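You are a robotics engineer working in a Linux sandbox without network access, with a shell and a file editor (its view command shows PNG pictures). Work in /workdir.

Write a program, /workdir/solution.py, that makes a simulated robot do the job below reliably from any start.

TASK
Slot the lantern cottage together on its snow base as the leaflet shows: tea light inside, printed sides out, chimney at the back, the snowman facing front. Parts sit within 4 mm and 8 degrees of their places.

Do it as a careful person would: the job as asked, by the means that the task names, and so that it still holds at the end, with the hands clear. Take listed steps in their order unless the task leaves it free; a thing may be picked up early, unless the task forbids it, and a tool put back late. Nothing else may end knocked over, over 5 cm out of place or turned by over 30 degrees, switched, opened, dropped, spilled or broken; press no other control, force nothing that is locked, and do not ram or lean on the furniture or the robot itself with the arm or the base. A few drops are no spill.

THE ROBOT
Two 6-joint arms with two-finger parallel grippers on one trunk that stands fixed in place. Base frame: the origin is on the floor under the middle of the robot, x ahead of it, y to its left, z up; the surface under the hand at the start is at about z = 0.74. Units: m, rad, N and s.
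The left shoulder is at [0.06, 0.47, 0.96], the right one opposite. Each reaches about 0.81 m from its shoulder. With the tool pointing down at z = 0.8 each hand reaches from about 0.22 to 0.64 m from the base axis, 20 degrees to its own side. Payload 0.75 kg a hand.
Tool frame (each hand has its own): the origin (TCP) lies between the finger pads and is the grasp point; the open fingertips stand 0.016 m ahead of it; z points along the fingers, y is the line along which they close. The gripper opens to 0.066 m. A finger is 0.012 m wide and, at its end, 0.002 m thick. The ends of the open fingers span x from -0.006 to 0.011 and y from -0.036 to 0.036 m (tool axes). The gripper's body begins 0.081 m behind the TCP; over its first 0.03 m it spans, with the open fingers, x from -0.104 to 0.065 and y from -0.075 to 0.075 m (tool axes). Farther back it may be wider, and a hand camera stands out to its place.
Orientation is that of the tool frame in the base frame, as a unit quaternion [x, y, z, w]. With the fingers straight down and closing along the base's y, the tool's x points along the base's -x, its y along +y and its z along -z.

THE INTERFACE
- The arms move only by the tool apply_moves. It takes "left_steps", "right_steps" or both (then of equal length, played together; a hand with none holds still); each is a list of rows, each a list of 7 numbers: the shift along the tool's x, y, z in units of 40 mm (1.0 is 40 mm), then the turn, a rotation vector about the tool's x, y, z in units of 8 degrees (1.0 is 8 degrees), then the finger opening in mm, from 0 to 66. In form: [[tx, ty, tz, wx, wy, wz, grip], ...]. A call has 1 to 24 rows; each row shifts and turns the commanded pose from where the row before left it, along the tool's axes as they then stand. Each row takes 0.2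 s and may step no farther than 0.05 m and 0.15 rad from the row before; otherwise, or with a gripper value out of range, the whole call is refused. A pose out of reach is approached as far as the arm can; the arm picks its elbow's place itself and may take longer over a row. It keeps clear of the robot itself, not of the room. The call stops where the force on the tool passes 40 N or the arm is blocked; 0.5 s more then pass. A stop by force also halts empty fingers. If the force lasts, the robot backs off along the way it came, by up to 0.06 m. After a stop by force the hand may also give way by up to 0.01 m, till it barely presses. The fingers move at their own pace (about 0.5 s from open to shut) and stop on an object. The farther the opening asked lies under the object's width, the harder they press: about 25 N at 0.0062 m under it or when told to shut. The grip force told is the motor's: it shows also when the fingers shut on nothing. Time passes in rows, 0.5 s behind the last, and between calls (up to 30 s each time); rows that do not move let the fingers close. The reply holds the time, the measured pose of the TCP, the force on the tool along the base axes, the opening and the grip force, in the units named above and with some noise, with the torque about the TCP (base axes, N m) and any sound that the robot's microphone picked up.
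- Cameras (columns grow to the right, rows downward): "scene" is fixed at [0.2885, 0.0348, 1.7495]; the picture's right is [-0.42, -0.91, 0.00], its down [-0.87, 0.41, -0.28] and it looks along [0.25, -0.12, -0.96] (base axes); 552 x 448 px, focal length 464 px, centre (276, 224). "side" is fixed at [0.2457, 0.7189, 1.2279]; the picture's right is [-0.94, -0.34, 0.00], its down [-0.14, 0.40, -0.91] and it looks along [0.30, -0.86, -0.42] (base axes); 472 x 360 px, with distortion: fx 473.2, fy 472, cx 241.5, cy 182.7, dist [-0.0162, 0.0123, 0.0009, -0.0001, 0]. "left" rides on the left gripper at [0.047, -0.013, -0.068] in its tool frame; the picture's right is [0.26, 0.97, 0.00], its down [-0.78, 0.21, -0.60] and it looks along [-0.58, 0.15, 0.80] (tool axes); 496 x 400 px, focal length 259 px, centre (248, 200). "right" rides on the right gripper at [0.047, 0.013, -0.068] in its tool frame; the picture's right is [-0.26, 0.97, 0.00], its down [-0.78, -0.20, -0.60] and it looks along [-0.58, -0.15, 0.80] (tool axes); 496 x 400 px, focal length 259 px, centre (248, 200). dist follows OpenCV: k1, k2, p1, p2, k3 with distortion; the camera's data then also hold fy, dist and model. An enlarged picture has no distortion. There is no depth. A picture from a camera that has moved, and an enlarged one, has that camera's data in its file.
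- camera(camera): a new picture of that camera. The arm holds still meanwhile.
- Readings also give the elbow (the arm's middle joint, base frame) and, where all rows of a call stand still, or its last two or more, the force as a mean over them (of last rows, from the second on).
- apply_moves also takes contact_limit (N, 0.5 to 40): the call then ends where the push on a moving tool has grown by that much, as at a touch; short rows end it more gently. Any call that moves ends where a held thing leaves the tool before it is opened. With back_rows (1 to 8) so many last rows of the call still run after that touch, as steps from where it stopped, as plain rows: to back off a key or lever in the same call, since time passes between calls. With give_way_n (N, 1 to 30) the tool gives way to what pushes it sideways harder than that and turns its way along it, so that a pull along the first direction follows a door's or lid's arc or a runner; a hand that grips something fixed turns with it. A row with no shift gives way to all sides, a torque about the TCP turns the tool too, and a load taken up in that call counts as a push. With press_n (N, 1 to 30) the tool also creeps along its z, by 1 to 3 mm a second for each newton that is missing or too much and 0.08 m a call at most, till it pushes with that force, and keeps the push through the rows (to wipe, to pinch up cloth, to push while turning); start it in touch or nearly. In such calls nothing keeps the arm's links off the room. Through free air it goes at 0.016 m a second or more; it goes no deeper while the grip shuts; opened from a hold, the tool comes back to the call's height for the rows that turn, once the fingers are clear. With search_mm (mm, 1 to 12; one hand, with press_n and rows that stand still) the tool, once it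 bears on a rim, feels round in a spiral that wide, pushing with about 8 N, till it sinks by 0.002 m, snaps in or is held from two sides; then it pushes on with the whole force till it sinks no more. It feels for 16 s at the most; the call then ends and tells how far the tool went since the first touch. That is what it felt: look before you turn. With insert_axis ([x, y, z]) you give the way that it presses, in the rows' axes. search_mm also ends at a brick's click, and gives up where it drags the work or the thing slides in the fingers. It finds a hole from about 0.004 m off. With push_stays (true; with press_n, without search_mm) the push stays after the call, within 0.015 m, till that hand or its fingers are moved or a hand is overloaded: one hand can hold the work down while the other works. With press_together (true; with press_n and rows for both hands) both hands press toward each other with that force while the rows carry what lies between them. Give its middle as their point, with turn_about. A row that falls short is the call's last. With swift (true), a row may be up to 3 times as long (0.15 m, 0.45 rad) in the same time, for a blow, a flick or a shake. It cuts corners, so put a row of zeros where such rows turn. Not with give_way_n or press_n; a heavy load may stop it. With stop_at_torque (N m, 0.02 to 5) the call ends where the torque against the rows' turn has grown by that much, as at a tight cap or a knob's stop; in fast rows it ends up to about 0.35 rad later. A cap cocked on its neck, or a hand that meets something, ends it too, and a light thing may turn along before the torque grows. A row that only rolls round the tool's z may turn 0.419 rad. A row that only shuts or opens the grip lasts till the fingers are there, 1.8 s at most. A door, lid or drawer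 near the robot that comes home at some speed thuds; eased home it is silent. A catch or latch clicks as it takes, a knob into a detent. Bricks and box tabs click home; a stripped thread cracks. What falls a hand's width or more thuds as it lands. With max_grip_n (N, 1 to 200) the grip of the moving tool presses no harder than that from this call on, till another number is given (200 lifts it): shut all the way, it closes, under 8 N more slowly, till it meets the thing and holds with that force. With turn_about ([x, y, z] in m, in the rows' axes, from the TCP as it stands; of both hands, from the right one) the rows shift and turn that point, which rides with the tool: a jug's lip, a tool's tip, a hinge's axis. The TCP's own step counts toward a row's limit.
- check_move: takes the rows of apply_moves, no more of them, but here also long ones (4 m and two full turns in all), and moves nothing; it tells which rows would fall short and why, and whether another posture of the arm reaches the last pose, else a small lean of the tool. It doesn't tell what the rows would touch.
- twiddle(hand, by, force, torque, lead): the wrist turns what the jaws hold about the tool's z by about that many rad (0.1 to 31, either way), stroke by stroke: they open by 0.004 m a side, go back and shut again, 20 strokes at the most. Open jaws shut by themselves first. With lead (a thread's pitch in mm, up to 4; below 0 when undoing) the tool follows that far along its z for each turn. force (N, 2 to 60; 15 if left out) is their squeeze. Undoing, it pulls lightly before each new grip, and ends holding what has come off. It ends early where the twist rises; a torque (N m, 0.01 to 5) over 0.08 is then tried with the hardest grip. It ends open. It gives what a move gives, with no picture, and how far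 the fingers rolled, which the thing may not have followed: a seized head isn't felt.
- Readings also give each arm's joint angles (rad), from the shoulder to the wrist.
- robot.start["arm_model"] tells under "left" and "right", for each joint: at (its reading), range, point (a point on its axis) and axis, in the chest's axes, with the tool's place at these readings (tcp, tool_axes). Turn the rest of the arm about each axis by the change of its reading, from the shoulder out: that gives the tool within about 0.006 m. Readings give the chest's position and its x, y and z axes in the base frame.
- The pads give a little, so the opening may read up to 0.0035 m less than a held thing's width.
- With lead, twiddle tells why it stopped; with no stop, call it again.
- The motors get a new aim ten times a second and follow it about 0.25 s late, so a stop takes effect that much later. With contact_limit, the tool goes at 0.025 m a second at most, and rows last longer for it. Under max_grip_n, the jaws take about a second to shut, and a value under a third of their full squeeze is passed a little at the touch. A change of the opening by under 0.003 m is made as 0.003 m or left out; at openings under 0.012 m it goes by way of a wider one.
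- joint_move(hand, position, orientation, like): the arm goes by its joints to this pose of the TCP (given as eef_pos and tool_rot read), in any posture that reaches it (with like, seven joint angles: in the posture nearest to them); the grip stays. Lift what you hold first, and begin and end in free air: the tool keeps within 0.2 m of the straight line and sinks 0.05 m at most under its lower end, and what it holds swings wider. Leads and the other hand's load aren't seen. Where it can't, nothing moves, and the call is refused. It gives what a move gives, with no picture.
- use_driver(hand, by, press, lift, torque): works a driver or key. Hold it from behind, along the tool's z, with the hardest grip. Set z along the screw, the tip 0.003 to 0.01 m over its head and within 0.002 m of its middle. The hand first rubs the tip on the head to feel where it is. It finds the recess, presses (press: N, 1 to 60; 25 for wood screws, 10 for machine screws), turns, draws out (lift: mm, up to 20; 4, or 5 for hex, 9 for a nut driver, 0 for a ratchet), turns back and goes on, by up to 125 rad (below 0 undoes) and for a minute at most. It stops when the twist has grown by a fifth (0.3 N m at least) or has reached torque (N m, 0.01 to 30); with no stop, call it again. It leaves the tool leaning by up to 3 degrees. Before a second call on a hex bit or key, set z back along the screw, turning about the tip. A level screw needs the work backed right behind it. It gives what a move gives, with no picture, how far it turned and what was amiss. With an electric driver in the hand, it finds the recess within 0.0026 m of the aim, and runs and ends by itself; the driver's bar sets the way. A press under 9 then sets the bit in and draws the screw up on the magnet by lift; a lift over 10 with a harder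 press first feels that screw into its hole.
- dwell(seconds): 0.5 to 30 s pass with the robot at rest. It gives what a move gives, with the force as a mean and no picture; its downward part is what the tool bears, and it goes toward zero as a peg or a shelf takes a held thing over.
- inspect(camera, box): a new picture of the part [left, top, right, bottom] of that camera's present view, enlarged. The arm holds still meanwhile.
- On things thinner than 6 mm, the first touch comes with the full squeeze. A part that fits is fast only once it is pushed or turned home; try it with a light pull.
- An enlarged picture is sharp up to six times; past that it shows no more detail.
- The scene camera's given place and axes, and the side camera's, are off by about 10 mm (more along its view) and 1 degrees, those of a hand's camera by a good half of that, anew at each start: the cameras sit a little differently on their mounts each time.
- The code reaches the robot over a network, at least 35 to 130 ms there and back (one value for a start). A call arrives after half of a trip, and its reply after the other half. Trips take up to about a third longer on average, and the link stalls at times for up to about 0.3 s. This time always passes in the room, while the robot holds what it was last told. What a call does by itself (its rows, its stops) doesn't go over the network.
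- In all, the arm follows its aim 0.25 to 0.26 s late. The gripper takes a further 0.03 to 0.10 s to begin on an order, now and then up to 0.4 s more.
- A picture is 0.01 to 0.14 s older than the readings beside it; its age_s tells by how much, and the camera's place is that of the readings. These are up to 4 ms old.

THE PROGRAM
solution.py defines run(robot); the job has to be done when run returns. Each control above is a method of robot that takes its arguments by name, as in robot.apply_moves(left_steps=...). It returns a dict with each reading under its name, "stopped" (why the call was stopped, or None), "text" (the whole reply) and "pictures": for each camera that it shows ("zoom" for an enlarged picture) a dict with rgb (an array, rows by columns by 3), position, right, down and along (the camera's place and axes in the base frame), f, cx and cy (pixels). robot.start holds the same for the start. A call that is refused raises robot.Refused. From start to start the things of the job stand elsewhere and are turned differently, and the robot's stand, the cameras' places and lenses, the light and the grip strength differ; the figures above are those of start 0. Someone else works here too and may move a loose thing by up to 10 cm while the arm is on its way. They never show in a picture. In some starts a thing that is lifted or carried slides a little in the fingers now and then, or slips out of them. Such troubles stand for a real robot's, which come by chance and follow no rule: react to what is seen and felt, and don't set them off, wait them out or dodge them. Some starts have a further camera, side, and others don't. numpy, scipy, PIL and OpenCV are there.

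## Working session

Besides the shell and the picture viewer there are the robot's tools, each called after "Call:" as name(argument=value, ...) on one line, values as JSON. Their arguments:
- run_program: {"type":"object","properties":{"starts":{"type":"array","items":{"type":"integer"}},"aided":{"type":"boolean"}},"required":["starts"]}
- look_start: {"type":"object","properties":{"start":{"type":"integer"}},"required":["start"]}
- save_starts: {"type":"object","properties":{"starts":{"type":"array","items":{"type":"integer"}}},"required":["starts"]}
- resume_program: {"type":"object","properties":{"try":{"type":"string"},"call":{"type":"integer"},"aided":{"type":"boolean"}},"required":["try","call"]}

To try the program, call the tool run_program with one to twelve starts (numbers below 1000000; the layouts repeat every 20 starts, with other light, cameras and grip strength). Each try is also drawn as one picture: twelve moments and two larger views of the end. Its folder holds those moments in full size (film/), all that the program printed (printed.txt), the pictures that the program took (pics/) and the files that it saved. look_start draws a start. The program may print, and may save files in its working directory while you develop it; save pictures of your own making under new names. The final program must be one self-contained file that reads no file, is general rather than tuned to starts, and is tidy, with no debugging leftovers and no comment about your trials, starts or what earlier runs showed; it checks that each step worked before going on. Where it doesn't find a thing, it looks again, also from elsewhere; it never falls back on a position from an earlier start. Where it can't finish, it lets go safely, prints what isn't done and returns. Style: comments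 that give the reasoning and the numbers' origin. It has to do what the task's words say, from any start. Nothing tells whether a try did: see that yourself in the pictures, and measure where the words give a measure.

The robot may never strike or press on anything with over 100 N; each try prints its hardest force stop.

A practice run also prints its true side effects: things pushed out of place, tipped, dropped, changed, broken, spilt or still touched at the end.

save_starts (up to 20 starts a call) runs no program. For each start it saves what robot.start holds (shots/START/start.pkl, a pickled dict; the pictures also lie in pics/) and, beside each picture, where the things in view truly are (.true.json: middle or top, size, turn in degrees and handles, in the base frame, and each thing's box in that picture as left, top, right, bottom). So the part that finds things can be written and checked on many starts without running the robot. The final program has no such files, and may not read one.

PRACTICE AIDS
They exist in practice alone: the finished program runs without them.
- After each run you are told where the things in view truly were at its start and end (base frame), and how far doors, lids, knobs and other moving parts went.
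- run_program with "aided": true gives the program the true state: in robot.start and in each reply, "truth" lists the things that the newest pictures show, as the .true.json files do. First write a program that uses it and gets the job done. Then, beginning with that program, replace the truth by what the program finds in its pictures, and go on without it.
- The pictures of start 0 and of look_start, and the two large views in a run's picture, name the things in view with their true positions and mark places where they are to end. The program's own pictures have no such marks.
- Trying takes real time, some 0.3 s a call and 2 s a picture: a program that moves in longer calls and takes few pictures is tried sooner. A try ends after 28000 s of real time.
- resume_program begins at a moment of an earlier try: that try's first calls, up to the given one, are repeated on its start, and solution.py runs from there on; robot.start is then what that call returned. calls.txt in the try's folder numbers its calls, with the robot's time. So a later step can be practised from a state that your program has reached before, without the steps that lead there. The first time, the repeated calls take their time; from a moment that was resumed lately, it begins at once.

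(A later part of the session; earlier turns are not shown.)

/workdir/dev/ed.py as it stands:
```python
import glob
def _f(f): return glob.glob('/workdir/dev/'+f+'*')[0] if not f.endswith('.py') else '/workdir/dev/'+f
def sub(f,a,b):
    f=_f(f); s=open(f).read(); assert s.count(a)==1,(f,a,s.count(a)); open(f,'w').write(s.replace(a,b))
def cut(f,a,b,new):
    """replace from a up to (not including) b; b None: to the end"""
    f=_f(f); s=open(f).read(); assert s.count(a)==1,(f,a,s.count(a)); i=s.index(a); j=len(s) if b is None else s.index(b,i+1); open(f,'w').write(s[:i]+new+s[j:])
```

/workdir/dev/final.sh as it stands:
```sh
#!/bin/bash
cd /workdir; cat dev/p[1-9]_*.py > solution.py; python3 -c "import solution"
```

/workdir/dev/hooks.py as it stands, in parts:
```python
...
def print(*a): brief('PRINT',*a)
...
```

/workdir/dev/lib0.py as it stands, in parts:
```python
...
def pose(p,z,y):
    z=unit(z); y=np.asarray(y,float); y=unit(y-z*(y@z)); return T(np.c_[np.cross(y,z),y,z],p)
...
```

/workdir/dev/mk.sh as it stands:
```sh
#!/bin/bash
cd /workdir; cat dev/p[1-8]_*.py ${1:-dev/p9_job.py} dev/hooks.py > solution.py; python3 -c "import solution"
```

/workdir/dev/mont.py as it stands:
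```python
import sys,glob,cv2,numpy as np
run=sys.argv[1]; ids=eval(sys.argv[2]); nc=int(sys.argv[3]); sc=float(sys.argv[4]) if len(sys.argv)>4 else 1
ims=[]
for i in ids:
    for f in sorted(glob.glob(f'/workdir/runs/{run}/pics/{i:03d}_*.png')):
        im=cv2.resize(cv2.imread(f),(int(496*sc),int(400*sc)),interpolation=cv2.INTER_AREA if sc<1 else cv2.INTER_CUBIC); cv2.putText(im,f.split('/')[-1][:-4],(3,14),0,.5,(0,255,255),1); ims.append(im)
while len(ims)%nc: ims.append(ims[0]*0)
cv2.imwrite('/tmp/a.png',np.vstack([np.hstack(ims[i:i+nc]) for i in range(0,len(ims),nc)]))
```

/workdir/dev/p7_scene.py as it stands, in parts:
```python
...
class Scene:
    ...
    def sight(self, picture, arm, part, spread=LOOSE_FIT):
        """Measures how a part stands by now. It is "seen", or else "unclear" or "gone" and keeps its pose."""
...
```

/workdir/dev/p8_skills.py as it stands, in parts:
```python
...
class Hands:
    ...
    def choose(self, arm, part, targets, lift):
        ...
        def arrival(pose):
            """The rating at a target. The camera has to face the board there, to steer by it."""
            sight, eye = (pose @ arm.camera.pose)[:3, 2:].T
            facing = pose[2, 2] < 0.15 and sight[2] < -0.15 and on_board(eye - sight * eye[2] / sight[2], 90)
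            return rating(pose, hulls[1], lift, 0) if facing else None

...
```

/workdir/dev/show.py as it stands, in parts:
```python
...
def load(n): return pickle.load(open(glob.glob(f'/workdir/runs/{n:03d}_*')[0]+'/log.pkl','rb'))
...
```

```bash
cd /workdir; cat > /tmp/e.py <<'EOF'
exec(open('/workdir/dev/ed.py').read())
sub('p8','''facing = pose[2, 2] < 0.15 and sight[2] < -0.15''','''facing = sight[2] < -0.15''')
EOF
python3 /tmp/e.py; bash dev/mk.sh; export OMP_NUM_THREADS=1; for i in 11 2; do python3 dev/mock.py $i 2>&1 | tail -3;  grep -n -A1 "^grasp.*chim\|^seat.*chim\|set_down" runs/mock${i}_/trace.txt; done
```

```text
c361 PRINT The cottage is built.
{'apply_moves': 11, 'camera': 7, 'inspect': 1} placed 13 real 186 cpu 181 sim 480 calls 361 pics 117
layout 11 sim 480 close {'[412.1 102.  7': 9, 'short fir top ': 7, 'snowman [-51.5': 9, 'fence [-55.3  ': 10} maxerr [2.4 0.9 0.  1.2 1.1 0.9] ['412.1 102.  751.', ' 397.1 -163.   7', '457.1 -38.  751.']
189:grasp c165 t212 chimney lean 0
190-  travel c167 l to [-134.8 -115.2   63. ] err [ 0.  0. -0. -0.  0. -0.] t221
--
196:seat c172 t226 chimney [ 47.9  -0.4 127.8]
197-  travel c174 l to [ 47.8   9.4 162.5] err [ 0. -0.  0. -0. -0. -0.] t235
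c379 PRINT The cottage is built.
{'apply_moves': 12, 'camera': 8, 'inspect': 1} placed 13 real 190 cpu 186 sim 514 calls 379 pics 123
layout 2 sim 514 close {'chimney lean 3': 11, '[397.7  93.6 7': 10, 'fence [-54.9  ': 10} maxerr [2.1 1.4 0.  1.5 0.9 2.1] ['397.7  93.6 751.', ' 397.7 -161.4  7', '452.7 -91.4 751.']
17:grasp c17 t10 chimney lean 35
18-  travel c18 l to [-163.9  539.2  228.7] err [ 0. -0. -0.  0. -0.  0.] t14
--
25:set_down c25 t27 chimney [-120.   -30.    14.2]
26-  travel c27 r to [-117.8  -30.3   40.3] err [ 0.  0.  0.  0. -0. -0.] t33
--
208:grasp c184 t250 chimney lean 0
209-  travel c185 l to [-107.5  -30.2   63. ] err [-0.  0. -0. -0.  0. -0.] t255
--
215:seat c190 t260 chimney [ 47.9  -0.2 127.7]
216-  travel c193 l to [ 48.    9.6 162.6] err [ 0. -0.  0. -0. -0.  0.] t274
```

```bash
cd /workdir; awk 'length>120' dev/p[1-9]*.py; bash dev/final.sh; cp dev/p[1-9]*.py solution.py bak/k/; md5sum solution.py
```

```text
460b0abc318230f771febc765d6320d6  solution.py
```

Call:
run_program(starts=[3000,3001,3002,3003,3004,3005,3006,3007,3008,3009,3010,3011], aided=false)

```text
start 3000: the program ran to its end; ended at 801 s after 439 calls; force stops 0; side effects: none; picture: runs/072_start3000/film.png
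truly, at the start (base frame, m): back gable middle [0.65, 0.245, 0.807], turned -90.0 degrees; door gable middle [0.65, 0.14, 0.807], turned -90.0 degrees; side wall middle [0.57, 0.245, 0.788], turned -90.0 degrees; side wall middle [0.57, 0.15, 0.788], turned -90.0 degrees; tall fir foot middle [0.65, -0.225, 0.786], turned -90.0 degrees; tall fir top middle [0.65, -0.32, 0.801], turned -90.0 degrees; short fir foot middle [0.57, -0.225, 0.78], turned -90.0 degrees; short fir top middle [0.57, -0.32, 0.791], turned -90.0 degrees; picket fence middle [0.48, -0.23, 0.774], turned -90.0 degrees; snowman middle [0.48, -0.32, 0.783], turned -90.0 degrees; battery tea light middle [0.45, 0.127, 0.767], turned 114.0 degrees; snowy roof middle [0.441, 0.217, 0.775], turned 172.0 degrees; chimney middle [0.445, -0.11, 0.768], turned -90.0 degrees; folded red t-shirt middle [0.545, 0.655, 0.771], turned -89.0 degrees; folded red t-shirt middle [0.555, 0.659, 0.75], turned -91.0 degrees; blue project board middle [0.55, -0.04, 0.751], turned -90.0 degrees
truly, at the end (base frame, m): back gable middle [0.616, -0.039, 0.809], turned 90.0 degrees; door gable middle [0.552, -0.039, 0.809], turned -90.0 degrees; side wall middle [0.584, 0.001, 0.79], turned -180.0 degrees; side wall middle [0.584, -0.077, 0.791], turned 0.0 degrees; tall fir foot middle [0.584, 0.048, 0.788], turned -90.0 degrees; tall fir top middle [0.583, 0.048, 0.813], turned 179.0 degrees; short fir foot middle [0.574, -0.127, 0.782], turned -90.0 degrees; short fir top middle [0.573, -0.128, 0.802], turned 0.0 degrees; picket fence middle [0.504, 0.021, 0.776], turned -90.0 degrees; snowman middle [0.507, -0.094, 0.785], turned -90.0 degrees; battery tea light middle [0.585, -0.039, 0.781], turned -173.0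 degrees; snowy roof middle [0.582, -0.039, 0.849], turned -90.0 degrees; chimney middle [0.607, -0.04, 0.885], turned 0.0 degrees; folded red t-shirt middle [0.545, 0.655, 0.771], turned -89.0 degrees; folded red t-shirt middle [0.555, 0.659, 0.75], turned -91.0 degrees
The cottage is built.

start 3001: the program ran to its end; ended at 792 s after 454 calls; force stops 0; side effects: none; picture: runs/072_start3001/film.png
truly, at the start (base frame, m): back gable middle [0.5, 0.245, 0.807], turned -90.0 degrees; door gable middle [0.5, 0.14, 0.807], turned -90.0 degrees; side wall middle [0.42, 0.245, 0.788], turned -90.0 degrees; side wall middle [0.42, 0.15, 0.788], turned -90.0 degrees; tall fir foot middle [0.5, -0.225, 0.786], turned -90.0 degrees; tall fir top middle [0.5, -0.32, 0.801], turned -90.0 degrees; short fir foot middle [0.42, -0.225, 0.78], turned -90.0 degrees; short fir top middle [0.42, -0.32, 0.791], turned -90.0 degrees; picket fence middle [0.33, -0.23, 0.774], turned -90.0 degrees; snowman middle [0.33, -0.32, 0.783], turned -90.0 degrees; battery tea light middle [0.302, 0.137, 0.767], turned -130.0 degrees; snowy roof middle [0.32, 0.23, 0.78], turned -90.0 degrees; chimney middle [0.317, -0.126, 0.764], turned 28.0 degrees; snow base middle [0.42, -0.04, 0.759], turned -90.0 degrees; blue project board middle [0.4, -0.04, 0.751], turned -90.0 degrees; leaflet middle [0.697, -0.025, 0.873], turned -84.0 degrees
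truly, at the end (base frame, m): back gable middle [0.465, -0.043, 0.809], turned 90.0 degrees; door gable middle [0.401, -0.043, 0.809], turned -90.0 degrees; side wall middle [0.433, -0.002, 0.79], turned 180.0 degrees; side wall middle [0.433, -0.084, 0.79], turned 0.0 degrees; tall fir foot middle [0.433, 0.045, 0.788], turned -90.0 degrees; tall fir top middle [0.433, 0.045, 0.812], turned -1.0 degrees; short fir foot middle [0.423, -0.131, 0.782], turned -90.0 degrees; short fir top middle [0.423, -0.13, 0.802], turned 0.0 degrees; picket fence middle [0.353, 0.017, 0.776], turned -90.0 degrees; snowman middle [0.356, -0.098, 0.785], turned -90.0 degrees; battery tea light middle [0.434, -0.043, 0.781], turned -85.0 degrees; snowy roof middle [0.432, -0.043, 0.849], turned -90.0 degrees; chimney middle [0.456, -0.043, 0.885], turned 90.0 degrees
The cottage is built.

start 3002: the program ran to its end; ended at 871 s after 494 calls; force stops 0; side effects: none; picture: runs/072_start3002/film.png
truly, at the start (base frame, m): back gable middle [0.55, 0.195, 0.807], turned -90.0 degrees; door gable middle [0.55, 0.09, 0.807], turned -90.0 degrees; side wall middle [0.47, 0.195, 0.788], turned -90.0 degrees; side wall middle [0.47, 0.1, 0.788], turned -90.0 degrees; tall fir foot middle [0.55, -0.275, 0.786], turned -90.0 degrees; tall fir top middle [0.55, -0.37, 0.801], turned -90.0 degrees; short fir foot middle [0.47, -0.275, 0.78], turned -90.0 degrees; short fir top middle [0.47, -0.37, 0.791], turned -90.0 degrees; picket fence middle [0.38, -0.28, 0.774], turned -90.0 degrees; snowman middle [0.38, -0.37, 0.783], turned -90.0 degrees; battery tea light middle [0.365, 0.075, 0.767], turned 90.0 degrees; snowy roof middle [0.37, 0.18, 0.78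], turned -90.0 degrees; chimney middle [0.29, -0.15, 0.754], turned 92.0 degrees; snow base middle [0.47, -0.09, 0.759], turned -90.0 degrees; blue project board middle [0.45, -0.09, 0.751], turned -90.0 degrees; leaflet middle [0.73, -0.04, 0.873], turned -95.0 degrees
truly, at the end (base frame, m): back gable middle [0.511, -0.092, 0.809], turned 90.0 degrees; door gable middle [0.448, -0.092, 0.809], turned -90.0 degrees; side wall middle [0.48, -0.052, 0.79], turned -180.0 degrees; side wall middle [0.479, -0.133, 0.79], turned 0.0 degrees; tall fir foot middle [0.48, -0.004, 0.788], turned -90.0 degrees; tall fir top middle [0.48, -0.004, 0.812], turned 1.0 degrees; short fir foot middle [0.469, -0.18, 0.782], turned -90.0 degrees; short fir top middle [0.469, -0.18, 0.802], turned 0.0 degrees; picket fence middle [0.399, -0.032, 0.776], turned -90.0 degrees; snowman middle [0.402, -0.147, 0.785], turned -90.0 degrees; battery tea light middle [0.479, -0.092, 0.781], turned 138.0 degrees; snowy roof middle [0.478, -0.092, 0.849], turned -90.0 degrees; chimney middle [0.502, -0.092, 0.885], turned 0.0 degrees; blue project board middle [0.434, -0.092, 0.751], turned -90.0 degrees; snow base middle [0.454, -0.092, 0.759], turned -90.0 degrees
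The cottage is built.

start 3003: the program ran to its end; ended at 785 s after 425 calls; force stops 0; side effects: none; picture: runs/072_start3003/film.png
truly, at the start (base frame, m): back gable middle [0.6, 0.245, 0.807], turned -90.0 degrees; door gable middle [0.6, 0.14, 0.807], turned -90.0 degrees; side wall middle [0.52, 0.245, 0.788], turned -90.0 degrees; side wall middle [0.52, 0.15, 0.788], turned -90.0 degrees; tall fir foot middle [0.6, -0.225, 0.786], turned -90.0 degrees; tall fir top middle [0.6, -0.32, 0.801], turned -90.0 degrees; short fir foot middle [0.52, -0.225, 0.78], turned -90.0 degrees; short fir top middle [0.52, -0.32, 0.791], turned -90.0 degrees; picket fence middle [0.43, -0.23, 0.774], turned -90.0 degrees; snowman middle [0.43, -0.32, 0.783], turned -90.0 degrees; battery tea light middle [0.413, 0.14, 0.767], turned -139.0 degrees; snowy roof middle [0.349, 0.234, 0.778], turned 99.0 degrees; chimney middle [0.395, -0.11, 0.768], turned -90.0 degrees; blue project board middle [0.5, -0.04, 0.751], turned -90.0 degrees; snow base middle [0.52, -0.04, 0.759], turned -90.0 degrees
truly, at the end (base frame, m): back gable middle [0.564, -0.038, 0.809], turned 90.0 degrees; door gable middle [0.5, -0.038, 0.809], turned -90.0 degrees; side wall middle [0.532, 0.002, 0.79], turned -180.0 degrees; side wall middle [0.532, -0.079, 0.79], turned 0.0 degrees; tall fir foot middle [0.531, 0.049, 0.788], turned -90.0 degrees; tall fir top middle [0.531, 0.049, 0.812], turned 0.0 degrees; short fir foot middle [0.522, -0.126, 0.782], turned -90.0 degrees; short fir top middle [0.522, -0.126, 0.802], turned 0.0 degrees; picket fence middle [0.452, 0.022, 0.776], turned -90.0 degrees; snowman middle [0.455, -0.093, 0.785], turned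 -90.0 degrees; battery tea light middle [0.532, -0.039, 0.781], turned -91.0 degrees; snowy roof middle [0.531, -0.038, 0.849], turned -90.0 degrees; chimney middle [0.555, -0.038, 0.885], turned 1.0 degrees; folded red t-shirt middle [0.495, 0.655, 0.771], turned -89.0 degrees
The cottage is built.

start 3004: the program ran to its end; ended at 781 s after 422 calls; force stops 0; side effects: none; picture: runs/072_start3004/film.png
truly, at the start (base frame, m): back gable middle [0.55, 0.245, 0.807], turned -90.0 degrees; door gable middle [0.55, 0.14, 0.807], turned -90.0 degrees; side wall middle [0.47, 0.245, 0.788], turned -90.0 degrees; side wall middle [0.47, 0.15, 0.788], turned -90.0 degrees; tall fir foot middle [0.55, -0.225, 0.786], turned -90.0 degrees; tall fir top middle [0.55, -0.32, 0.801], turned -90.0 degrees; short fir foot middle [0.47, -0.225, 0.78], turned -90.0 degrees; short fir top middle [0.47, -0.32, 0.791], turned -90.0 degrees; picket fence middle [0.38, -0.23, 0.774], turned -90.0 degrees; snowman middle [0.38, -0.32, 0.783], turned -90.0 degrees; battery tea light middle [0.365, 0.125, 0.767], turned 90.0 degrees; snowy roof middle [0.322, 0.227, 0.775], turned -30.0 degrees; chimney middle [0.345, -0.11, 0.768], turned -90.0 degrees; snow base middle [0.47, -0.04, 0.759], turned -90.0 degrees; blue project board middle [0.45, -0.04, 0.751], turned -90.0 degrees
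truly, at the end (base frame, m): back gable middle [0.517, -0.04, 0.809], turned 91.0 degrees; door gable middle [0.454, -0.041, 0.809], turned -89.0 degrees; side wall middle [0.485, 0.0, 0.79], turned -179.0 degrees; side wall middle [0.487, -0.081, 0.79], turned 1.0 degrees; tall fir foot middle [0.484, 0.048, 0.788], turned -89.0 degrees; tall fir top middle [0.484, 0.047, 0.812], turned 1.0 degrees; short fir foot middle [0.477, -0.129, 0.782], turned -89.0 degrees; short fir top middle [0.477, -0.129, 0.802], turned 1.0 degrees; picket fence middle [0.405, 0.019, 0.776], turned -89.0 degrees; snowman middle [0.409, -0.097, 0.785], turned -89.0 degrees; battery tea light middle [0.486, -0.041, 0.781], turned 109.0 degrees; snowy roof middle [0.486, -0.04, 0.849], turned -89.0 degrees; chimney middle [0.51, -0.04, 0.885], turned 1.0 degrees
roof: the board isn't seen where it should be
The cottage is built.

start 3005: the program ran to its end; ended at 747 s after 404 calls; force stops 0; side effects: none; picture: runs/072_start3005/film.png
truly, at the start (base frame, m): back gable middle [0.55, 0.245, 0.807], turned -90.0 degrees; door gable middle [0.55, 0.14, 0.807], turned -90.0 degrees; side wall middle [0.47, 0.245, 0.788], turned -90.0 degrees; side wall middle [0.47, 0.15, 0.788], turned -90.0 degrees; tall fir foot middle [0.55, -0.225, 0.786], turned -90.0 degrees; tall fir top middle [0.55, -0.32, 0.801], turned -90.0 degrees; short fir foot middle [0.47, -0.225, 0.78], turned -90.0 degrees; short fir top middle [0.47, -0.32, 0.791], turned -90.0 degrees; picket fence middle [0.38, -0.23, 0.774], turned -90.0 degrees; snowman middle [0.38, -0.32, 0.783], turned -90.0 degrees; battery tea light middle [0.365, 0.125, 0.767], turned 90.0 degrees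; snowy roof middle [0.361, 0.226, 0.78], turned -112.0 degrees; chimney middle [0.345, -0.11, 0.768], turned -90.0 degrees; snow base middle [0.47, -0.04, 0.759], turned -90.0 degrees; blue project board middle [0.45, -0.04, 0.751], turned -90.0 degrees; leaflet middle [0.732, 0.011, 0.873], turned -95.0 degrees
truly, at the end (base frame, m): back gable middle [0.517, -0.041, 0.809], turned 90.0 degrees; door gable middle [0.453, -0.041, 0.809], turned -90.0 degrees; side wall middle [0.485, -0.001, 0.79], turned 180.0 degrees; side wall middle [0.485, -0.082, 0.79], turned 0.0 degrees; tall fir foot middle [0.485, 0.047, 0.788], turned -90.0 degrees; tall fir top middle [0.485, 0.046, 0.813], turned 0.0 degrees; short fir foot middle [0.474, -0.129, 0.782], turned -90.0 degrees; short fir top middle [0.475, -0.129, 0.802], turned -1.0 degrees; picket fence middle [0.406, 0.02, 0.776], turned -90.0 degrees; snowman middle [0.408, -0.096, 0.785], turned -91.0 degrees; battery tea light middle [0.485, -0.042, 0.781], turned 167.0 degrees; snowy roof middle [0.483, -0.041, 0.849], turned -90.0 degrees; chimney middle [0.507, -0.041, 0.885], turned 0.0 degrees; folded red t-shirt middle [0.445, 0.655, 0.771], turned -89.0 degrees; folded red t-shirt middle [0.455, 0.66, 0.75], turned -91.0 degrees
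The cottage is built.

start 3006: the program ran to its end; ended at 733 s after 404 calls; force stops 0; side effects: none; picture: runs/072_start3006/film.png
truly, at the start (base frame, m): back gable middle [0.55, 0.245, 0.807], turned -90.0 degrees; door gable middle [0.55, 0.14, 0.807], turned -90.0 degrees; side wall middle [0.47, 0.245, 0.788], turned -90.0 degrees; side wall middle [0.47, 0.15, 0.788], turned -90.0 degrees; tall fir foot middle [0.55, -0.225, 0.786], turned -90.0 degrees; tall fir top middle [0.55, -0.32, 0.801], turned -90.0 degrees; short fir foot middle [0.47, -0.225, 0.78], turned -90.0 degrees; short fir top middle [0.47, -0.32, 0.791], turned -90.0 degrees; picket fence middle [0.38, -0.23, 0.774], turned -90.0 degrees; snowman middle [0.38, -0.32, 0.783], turned -90.0 degrees; battery tea light middle [0.365, 0.125, 0.767], turned 90.0 degrees; snowy roof middle [0.4, 0.237, 0.78], turned -105.0 degrees; chimney middle [0.345, -0.11, 0.768], turned -90.0 degrees; snow base middle [0.47, -0.04, 0.759], turned -90.0 degrees; blue project board middle [0.45, -0.04, 0.751], turned -90.0 degrees
truly, at the end (base frame, m): back gable middle [0.506, -0.044, 0.809], turned 91.0 degrees; door gable middle [0.443, -0.044, 0.809], turned -89.0 degrees; side wall middle [0.474, -0.004, 0.79], turned -180.0 degrees; side wall middle [0.475, -0.085, 0.79], turned 1.0 degrees; tall fir foot middle [0.474, 0.043, 0.788], turned -89.0 degrees; tall fir top middle [0.474, 0.043, 0.812], turned 1.0 degrees; short fir foot middle [0.465, -0.132, 0.782], turned -90.0 degrees; short fir top middle [0.465, -0.132, 0.802], turned 0.0 degrees; picket fence middle [0.393, 0.015, 0.776], turned -90.0 degrees; snowman middle [0.398, -0.1, 0.785],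 turned -90.0 degrees; battery tea light middle [0.474, -0.045, 0.781], turned 138.0 degrees; snowy roof middle [0.473, -0.044, 0.849], turned -90.0 degrees; chimney middle [0.497, -0.044, 0.885], turned 1.0 degrees
The cottage is built.

start 3007: the program ran to its end; ended at 775 s after 422 calls; force stops 0; side effects: none; picture: runs/072_start3007/film.png
truly, at the start (base frame, m): back gable middle [0.6, 0.145, 0.807], turned -90.0 degrees; door gable middle [0.6, 0.04, 0.807], turned -90.0 degrees; side wall middle [0.52, 0.145, 0.788], turned -90.0 degrees; side wall middle [0.52, 0.05, 0.788], turned -90.0 degrees; tall fir foot middle [0.6, -0.325, 0.786], turned -90.0 degrees; tall fir top middle [0.6, -0.42, 0.801], turned -90.0 degrees; short fir foot middle [0.52, -0.325, 0.78], turned -90.0 degrees; short fir top middle [0.52, -0.42, 0.791], turned -90.0 degrees; picket fence middle [0.43, -0.33, 0.774], turned -90.0 degrees; snowman middle [0.43, -0.42, 0.783], turned -90.0 degrees; battery tea light middle [0.415, 0.025, 0.767], turned 90.0 degrees; snowy roof middle [0.353, 0.12, 0.775], turned 2.0 degrees; chimney middle [0.395, -0.21, 0.768], turned -90.0 degrees; folded red t-shirt middle [0.495, 0.556, 0.771], turned -89.0 degrees; folded red t-shirt middle [0.505, 0.56, 0.75], turned -91.0 degrees; snow base middle [0.52, -0.14, 0.759], turned -90.0 degrees
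truly, at the end (base frame, m): back gable middle [0.566, -0.149, 0.809], turned 89.0 degrees; door gable middle [0.503, -0.149, 0.809], turned -90.0 degrees; side wall middle [0.535, -0.108, 0.79], turned 180.0 degrees; side wall middle [0.534, -0.189, 0.79], turned 0.0 degrees; tall fir foot middle [0.535, -0.061, 0.788], turned -91.0 degrees; tall fir top middle [0.535, -0.061, 0.813], turned -1.0 degrees; short fir foot middle [0.524, -0.236, 0.782], turned -91.0 degrees; short fir top middle [0.524, -0.237, 0.802], turned -1.0 degrees; picket fence middle [0.455, -0.088, 0.776], turned -90.0 degrees; snowman middle [0.457, -0.203, 0.785], turned -90.0 degrees; battery tea light middle [0.534, -0.15, 0.781], turned 169.0 degrees; snowy roof middle [0.533, -0.149, 0.849], turned -90.0 degrees; chimney middle [0.557, -0.149, 0.885], turned 0.0 degrees; folded red t-shirt middle [0.495, 0.556, 0.771], turned -89.0 degrees; folded red t-shirt middle [0.505, 0.56, 0.75], turned -91.0 degrees; blue project board middle [0.489, -0.148, 0.751], turned -90.0 degrees
The cottage is built.

start 3008: the program ran to its end; ended at 742 s after 402 calls; force stops 0; side effects: none; picture: runs/072_start3008/film.png
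truly, at the start (base frame, m): back gable middle [0.55, 0.245, 0.807], turned -90.0 degrees; door gable middle [0.55, 0.14, 0.807], turned -90.0 degrees; side wall middle [0.47, 0.245, 0.788], turned -90.0 degrees; side wall middle [0.47, 0.15, 0.788], turned -90.0 degrees; tall fir foot middle [0.55, -0.225, 0.786], turned -90.0 degrees; tall fir top middle [0.55, -0.32, 0.801], turned -90.0 degrees; short fir foot middle [0.47, -0.225, 0.78], turned -90.0 degrees; short fir top middle [0.47, -0.32, 0.791], turned -90.0 degrees; picket fence middle [0.38, -0.23, 0.774], turned -90.0 degrees; snowman middle [0.38, -0.32, 0.783], turned -90.0 degrees; battery tea light middle [0.383, 0.122, 0.767], turned -103.0 degrees; snowy roof middle [0.37, 0.23, 0.78], turned -90.0 degrees; chimney middle [0.345, -0.11, 0.768], turned -90.0 degrees; snow base middle [0.47, -0.04, 0.759], turned -90.0 degrees; blue project board middle [0.45, -0.04, 0.751], turned -90.0 degrees; leaflet middle [0.704, 0.024, 0.873], turned -90.0 degrees
truly, at the end (base frame, m): back gable middle [0.514, -0.035, 0.809], turned 91.0 degrees; door gable middle [0.45, -0.036, 0.809], turned -89.0 degrees; side wall middle [0.482, 0.004, 0.79], turned -179.0 degrees; side wall middle [0.482, -0.076, 0.79], turned 1.0 degrees; tall fir foot middle [0.481, 0.052, 0.788], turned -89.0 degrees; tall fir top middle [0.481, 0.052, 0.812], turned 1.0 degrees; short fir foot middle [0.473, -0.124, 0.782], turned -89.0 degrees; short fir top middle [0.473, -0.124, 0.803], turned 1.0 degrees; picket fence middle [0.401, 0.023, 0.776], turned -89.0 degrees; snowman middle [0.405, -0.092, 0.785], turned -89.0 degrees; battery tea light middle [0.482, -0.037, 0.781], turned -56.0 degrees; snowy roof middle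 [0.482, -0.036, 0.849], turned -89.0 degrees; chimney middle [0.505, -0.035, 0.885], turned 2.0 degrees; folded red t-shirt middle [0.445, 0.655, 0.771], turned -89.0 degrees
The cottage is built.

start 3009: the program ran to its end; ended at 729 s after 424 calls; force stops 0; side effects: none; picture: runs/072_start3009/film.png
truly, at the start (base frame, m): back gable middle [0.55, 0.245, 0.807], turned -90.0 degrees; door gable middle [0.55, 0.14, 0.807], turned -90.0 degrees; side wall middle [0.47, 0.245, 0.788], turned -90.0 degrees; side wall middle [0.47, 0.15, 0.788], turned -90.0 degrees; tall fir foot middle [0.55, -0.225, 0.786], turned -90.0 degrees; tall fir top middle [0.55, -0.32, 0.801], turned -90.0 degrees; short fir foot middle [0.47, -0.225, 0.78], turned -90.0 degrees; short fir top middle [0.47, -0.32, 0.791], turned -90.0 degrees; picket fence middle [0.38, -0.23, 0.774], turned -90.0 degrees; snowman middle [0.38, -0.32, 0.783], turned -90.0 degrees; battery tea light middle [0.392, 0.129, 0.767], turned 154.0 degrees; snowy roof middle [0.37, 0.23, 0.78], turned -90.0 degrees; chimney middle [0.343, -0.137, 0.764], turned 144.0 degrees; snow base middle [0.47, -0.04, 0.759], turned -90.0 degrees; blue project board middle [0.45, -0.04, 0.751], turned -90.0 degrees; leaflet middle [0.724, -0.03, 0.873], turned -89.0 degrees
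truly, at the end (base frame, m): back gable middle [0.513, -0.04, 0.809], turned 89.0 degrees; door gable middle [0.45, -0.04, 0.809], turned -90.0 degrees; side wall middle [0.482, 0.0, 0.79], turned 180.0 degrees; side wall middle [0.481, -0.081, 0.79], turned 0.0 degrees; tall fir foot middle [0.482, 0.048, 0.788], turned -90.0 degrees; tall fir top middle [0.481, 0.048, 0.813], turned -1.0 degrees; short fir foot middle [0.471, -0.128, 0.782], turned -90.0 degrees; short fir top middle [0.471, -0.128, 0.802], turned -1.0 degrees; picket fence middle [0.402, 0.021, 0.776], turned -90.0 degrees; snowman middle [0.404, -0.094, 0.785], turned -90.0 degrees; battery tea light middle [0.481, -0.04, 0.781], turned 169.0 degrees; snowy roof middle [0.48, -0.04, 0.849], turned -91.0 degrees; chimney middle [0.504, -0.04, 0.885], turned -91.0 degrees; folded red t-shirt middle [0.445, 0.655, 0.771], turned -89.0 degrees
The cottage is built.

start 3010: the program ran to its end; ended at 998 s after 523 calls; force stops 1, the hardest at 40 N; side effects: none; picture: runs/072_start3010/film.png
truly, at the start (base frame, m): back gable middle [0.55, 0.145, 0.807], turned -90.0 degrees; door gable middle [0.55, 0.04, 0.807], turned -90.0 degrees; side wall middle [0.47, 0.145, 0.788], turned -90.0 degrees; side wall middle [0.47, 0.05, 0.788], turned -90.0 degrees; tall fir foot middle [0.55, -0.325, 0.786], turned -90.0 degrees; tall fir top middle [0.55, -0.42, 0.801], turned -90.0 degrees; short fir foot middle [0.47, -0.325, 0.78], turned -90.0 degrees; short fir top middle [0.47, -0.42, 0.791], turned -90.0 degrees; picket fence middle [0.38, -0.33, 0.774], turned -90.0 degrees; snowman middle [0.38, -0.42, 0.783], turned -90.0 degrees; battery tea light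 middle [0.365, 0.025, 0.767], turned 90.0 degrees; snowy roof middle [0.322, 0.128, 0.78], turned -131.0 degrees; chimney middle [0.345, -0.21, 0.768], turned -90.0 degrees; snow base middle [0.47, -0.14, 0.759], turned -90.0 degrees; blue project board middle [0.45, -0.14, 0.751], turned -90.0 degrees; leaflet middle [0.732, -0.175, 0.873], turned -90.0 degrees
truly, at the end (base frame, m): back gable middle [0.512, -0.14, 0.809], turned 89.0 degrees; door gable middle [0.449, -0.14, 0.809], turned -91.0 degrees; side wall middle [0.48, -0.099, 0.79], turned 180.0 degrees; side wall middle [0.479, -0.18, 0.79], turned 0.0 degrees; tall fir foot middle [0.481, -0.051, 0.788], turned -91.0 degrees; tall fir top middle [0.481, -0.051, 0.812], turned 0.0 degrees; short fir foot middle [0.469, -0.228, 0.782], turned -91.0 degrees; short fir top middle [0.47, -0.228, 0.802], turned 0.0 degrees; picket fence middle [0.401, -0.079, 0.776], turned -91.0 degrees; snowman middle [0.403, -0.194, 0.785], turned -91.0 degrees; battery tea light middle [0.481, -0.14, 0.781], turned 168.0 degrees; snowy roof middle [0.48, -0.14, 0.849], turned -90.0 degrees; chimney middle [0.504, -0.14, 0.885], turned 0.0 degrees; folded red t-shirt middle [0.445, 0.555, 0.771], turned -89.0 degrees; blue project board middle [0.435, -0.139, 0.751], turned -91.0 degrees; snow base middle [0.455, -0.139, 0.759], turned -91.0 degrees
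snowman: the move was stopped: stopped in row 1 (right hand): the force on the tool passed its limit at 40 N (the readings are from after the stop); the commanded pose is now the measured one
The cottage is built.

start 3011: the program ran to its end; ended at 715 s after 397 calls; force stops 0; side effects: none; picture: runs/072_start3011/film.png
truly, at the start (base frame, m): back gable middle [0.55, 0.245, 0.807], turned -90.0 degrees; door gable middle [0.55, 0.14, 0.807], turned -90.0 degrees; side wall middle [0.47, 0.245, 0.788], turned -90.0 degrees; side wall middle [0.47, 0.15, 0.788], turned -90.0 degrees; tall fir foot middle [0.55, -0.225, 0.786], turned -90.0 degrees; tall fir top middle [0.55, -0.32, 0.801], turned -90.0 degrees; short fir foot middle [0.47, -0.225, 0.78], turned -90.0 degrees; short fir top middle [0.47, -0.32, 0.791], turned -90.0 degrees; picket fence middle [0.38, -0.23, 0.774], turned -90.0 degrees; snowman middle [0.38, -0.32, 0.783], turned -90.0 degrees; battery tea light middle [0.365, 0.125, 0.767], turned 90.0 degrees; snowy roof middle [0.37, 0.23, 0.78], turned -90.0 degrees; chimney middle [0.336, -0.148, 0.758], turned -176.0 degrees; snow base middle [0.47, -0.04, 0.759], turned -90.0 degrees; blue project board middle [0.45, -0.04, 0.751], turned -90.0 degrees; leaflet middle [0.715, 0.019, 0.873], turned -87.0 degrees
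truly, at the end (base frame, m): back gable middle [0.511, -0.043, 0.809], turned 90.0 degrees; door gable middle [0.448, -0.043, 0.809], turned -90.0 degrees; side wall middle [0.48, -0.003, 0.79], turned 180.0 degrees; side wall middle [0.48, -0.084, 0.79], turned 0.0 degrees; tall fir foot middle [0.48, 0.045, 0.788], turned -91.0 degrees; tall fir top middle [0.48, 0.045, 0.812], turned -1.0 degrees; short fir foot middle [0.469, -0.131, 0.782], turned -91.0 degrees; short fir top middle [0.469, -0.131, 0.802], turned -1.0 degrees; picket fence middle [0.4, 0.018, 0.776], turned -90.0 degrees; snowman middle [0.402, -0.098, 0.785], turned -91.0 degrees; battery tea light middle [0.48, -0.044, 0.781], turned 110.0 degrees; snowy roof middle [0.478, -0.043, 0.849], turned -90.0 degrees; chimney middle [0.502, -0.043, 0.885], turned -180.0 degrees; folded red t-shirt middle [0.445, 0.655, 0.771], turned -89.0 degrees; folded red t-shirt middle [0.455, 0.659, 0.75], turned -91.0 degrees
The cottage is built.
```

View /workdir/runs/072_start3010/film.png

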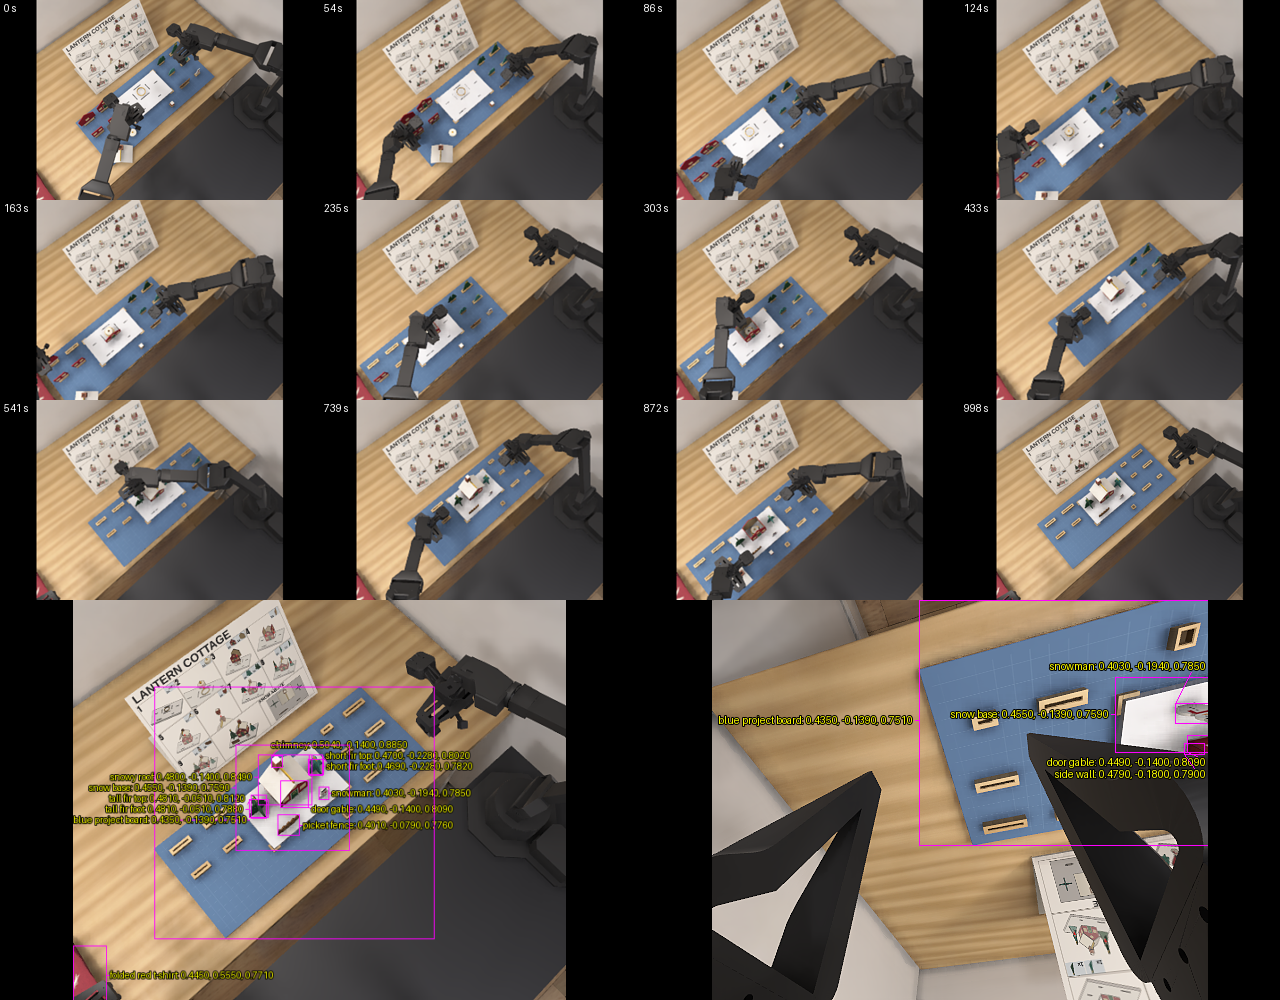

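```bash
cd /workdir; grep -v "^[0-9]* [0-9.]* s \(apply_moves\|camera\|inspect\)$" runs/072_start3010/calls.txt | head; python3 - <<'EOF'
import glob,json,re
import numpy as np
for run in ('072_start3010','072_start3004'):
    print(run)
    out=[]
    for f in sorted(glob.glob(f'/workdir/runs/{run}/pics/*.json')):
        n=f.split('/')[-1][:-5]
        if 'true' in n or 'zoom' in n: continue
        d=json.load(open(f)); k=int(n.split('_')[0])
        if (run.endswith('10') and k>440) or (run.endswith('04') and 170<k<260): out.append(f"{n} {(np.array(d['position'])*1000).round().astype(int).tolist()}")
    print('; '.join(out))
EOF
```

```text
072_start3010
442_right [478, -354, 954]; 445_right [423, -506, 911]; 447_left [412, 140, 910]; 459_left [388, 410, 919]; 460_right [388, -245, 916]; 462_left [406, 64, 1008]; 466_left [405, 63, 989]; 469_left [338, 101, 870]; 477_left [210, 75, 1068]; 480_left [384, 61, 991]; 484_left [380, 62, 974]; 487_left [299, 311, 905]; 494_left [226, 258, 1085]; 496_left [452, 132, 952]; 504_left [443, 129, 955]; 506_left [444, 246, 1005]; 510_left [295, 314, 928]; 514_left [294, 311, 911]; 517_left [383, 62, 968]; 519_left [382, 63, 960]; 526_left [384, 60, 998]; 528_left [440, 246, 1002]; 531_left [338, 100, 896]; 536_left [337, 102, 875]; 539_left [407, 62, 984]; 540_left [407, 62, 984]; 542_left [405, 61, 976]; 550_left [407, 61, 1011]; 552_left [441, 247, 1001]; 555_left [389, 405, 913]; 557_right [386, -241, 912]; 568_left [445, 188, 920]; 569_right [430, -461, 921]; 571_right [494, -305, 1000]
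072_start3004
176_left [396, 41, 933]; 178_left [417, 335, 936]; 183_left [418, 336, 915]; 185_left [396, 124, 960]; 187_left [392, 124, 903]; 197_left [394, 121, 935]; 199_left [374, 153, 958]; 207_left [389, 151, 958]; 209_left [470, 153, 960]; 218_left [453, 150, 955]; 220_left [448, 265, 1007]; 224_left [257, 344, 931]; 228_left [254, 345, 914]; 230_left [393, 85, 976]; 232_left [394, 83, 969]; 242_left [396, 82, 1004]; 244_left [450, 263, 1007]; 248_left [274, 67, 897]; 254_left [274, 66, 879]; 256_left [418, 84, 989]; 257_left [418, 84, 989]; 259_left [417, 83, 986]
```

```bash
cd /workdir; python3 - <<'EOF'
import glob,json,re
import numpy as np
run='072_start3010'; out=[]
for f in sorted(glob.glob(f'/workdir/runs/{run}/pics/*.json')):
    n=f.split('/')[-1][:-5]
    d=json.load(open(f)); k=int(n.split('_')[0])
    if 375<k<446: out.append(f"{n} {(np.array(d['position'])*1000).round().astype(int).tolist()}")
print('; '.join(out))
EOF
sed -n '345,395p' runs/072_start3010/calls.txt | awk '{printf "%s %s %s; ",$1,$2,substr($4,1,3)}'
```

```text
382_right [378, -255, 934]; 384_right [351, -456, 927]; 395_right [349, -458, 922]; 399_right [367, -447, 911]; 401_right [402, -224, 900]; 403_right [400, -222, 897]; 404_zoom [400, -222, 897]; 414_right [399, -224, 932]; 417_right [331, -381, 912]; 423_right [331, -393, 895]; 425_right [368, -144, 886]; 427_right [363, -142, 879]; 428_zoom [363, -142, 879]; 437_right [364, -141, 914]; 439_right [474, -346, 1007]; 440_zoom [474, -346, 1007]; 442_right [478, -354, 954]; 443_zoom [478, -354, 953]; 445_right [423, -506, 911]
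345 632.0 app; 346 633.1 app; 347 634.1 app; 348 636.1 app; 349 637.2 app; 350 638.2 app; 351 640.4 app; 352 640.6 cam; 353 644.4 app; 354 645.6 app; 355 647.7 app; 356 647.9 cam; 357 652.2 app; 358 652.4 cam; 359 654.7 app; 360 654.9 cam; 361 655.4 ins; 362 657.3 app; 363 658.7 app; 364 660.0 app; 365 661.0 app; 366 662.2 app; 367 663.3 app; 368 664.5 app; 369 666.6 app; 370 666.7 cam; 371 673.1 app; 372 676.5 app; 373 676.8 cam; 374 680.8 app; 375 682.3 app; 376 683.7 app; 377 685.0 app; 378 687.2 app; 379 687.3 cam; 380 693.4 app; 381 693.5 cam; 382 695.7 app; 383 695.8 cam; 384 696.2 ins; 385 698.2 app; 386 699.6 app; 387 700.9 app; 388 701.9 app; 389 702.9 app; 390 704.2 app; 391 706.2 app; 392 706.4 cam; 393 712.6 app; 394 712.7 cam; 395 713.4 ins; 
```

```bash
cd /workdir; sed -n '336,352p' runs/072_start3010/calls.txt | awk '{printf "%s %s %s; ",$1,$2,substr($4,1,3)}'; python3 dev/mont.py 072_start3010 "[384,395,399,440,443,466]" 3 0.8
```

```text
336 616.1 app; 337 617.2 app; 338 618.4 app; 339 620.5 app; 340 620.6 cam; 341 626.5 app; 342 626.7 cam; 343 629.9 app; 344 630.8 app; 345 632.0 app; 346 633.1 app; 347 634.1 app; 348 636.1 app; 349 637.2 app; 350 638.2 app; 351 640.4 app; 352 640.6 cam; 
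```

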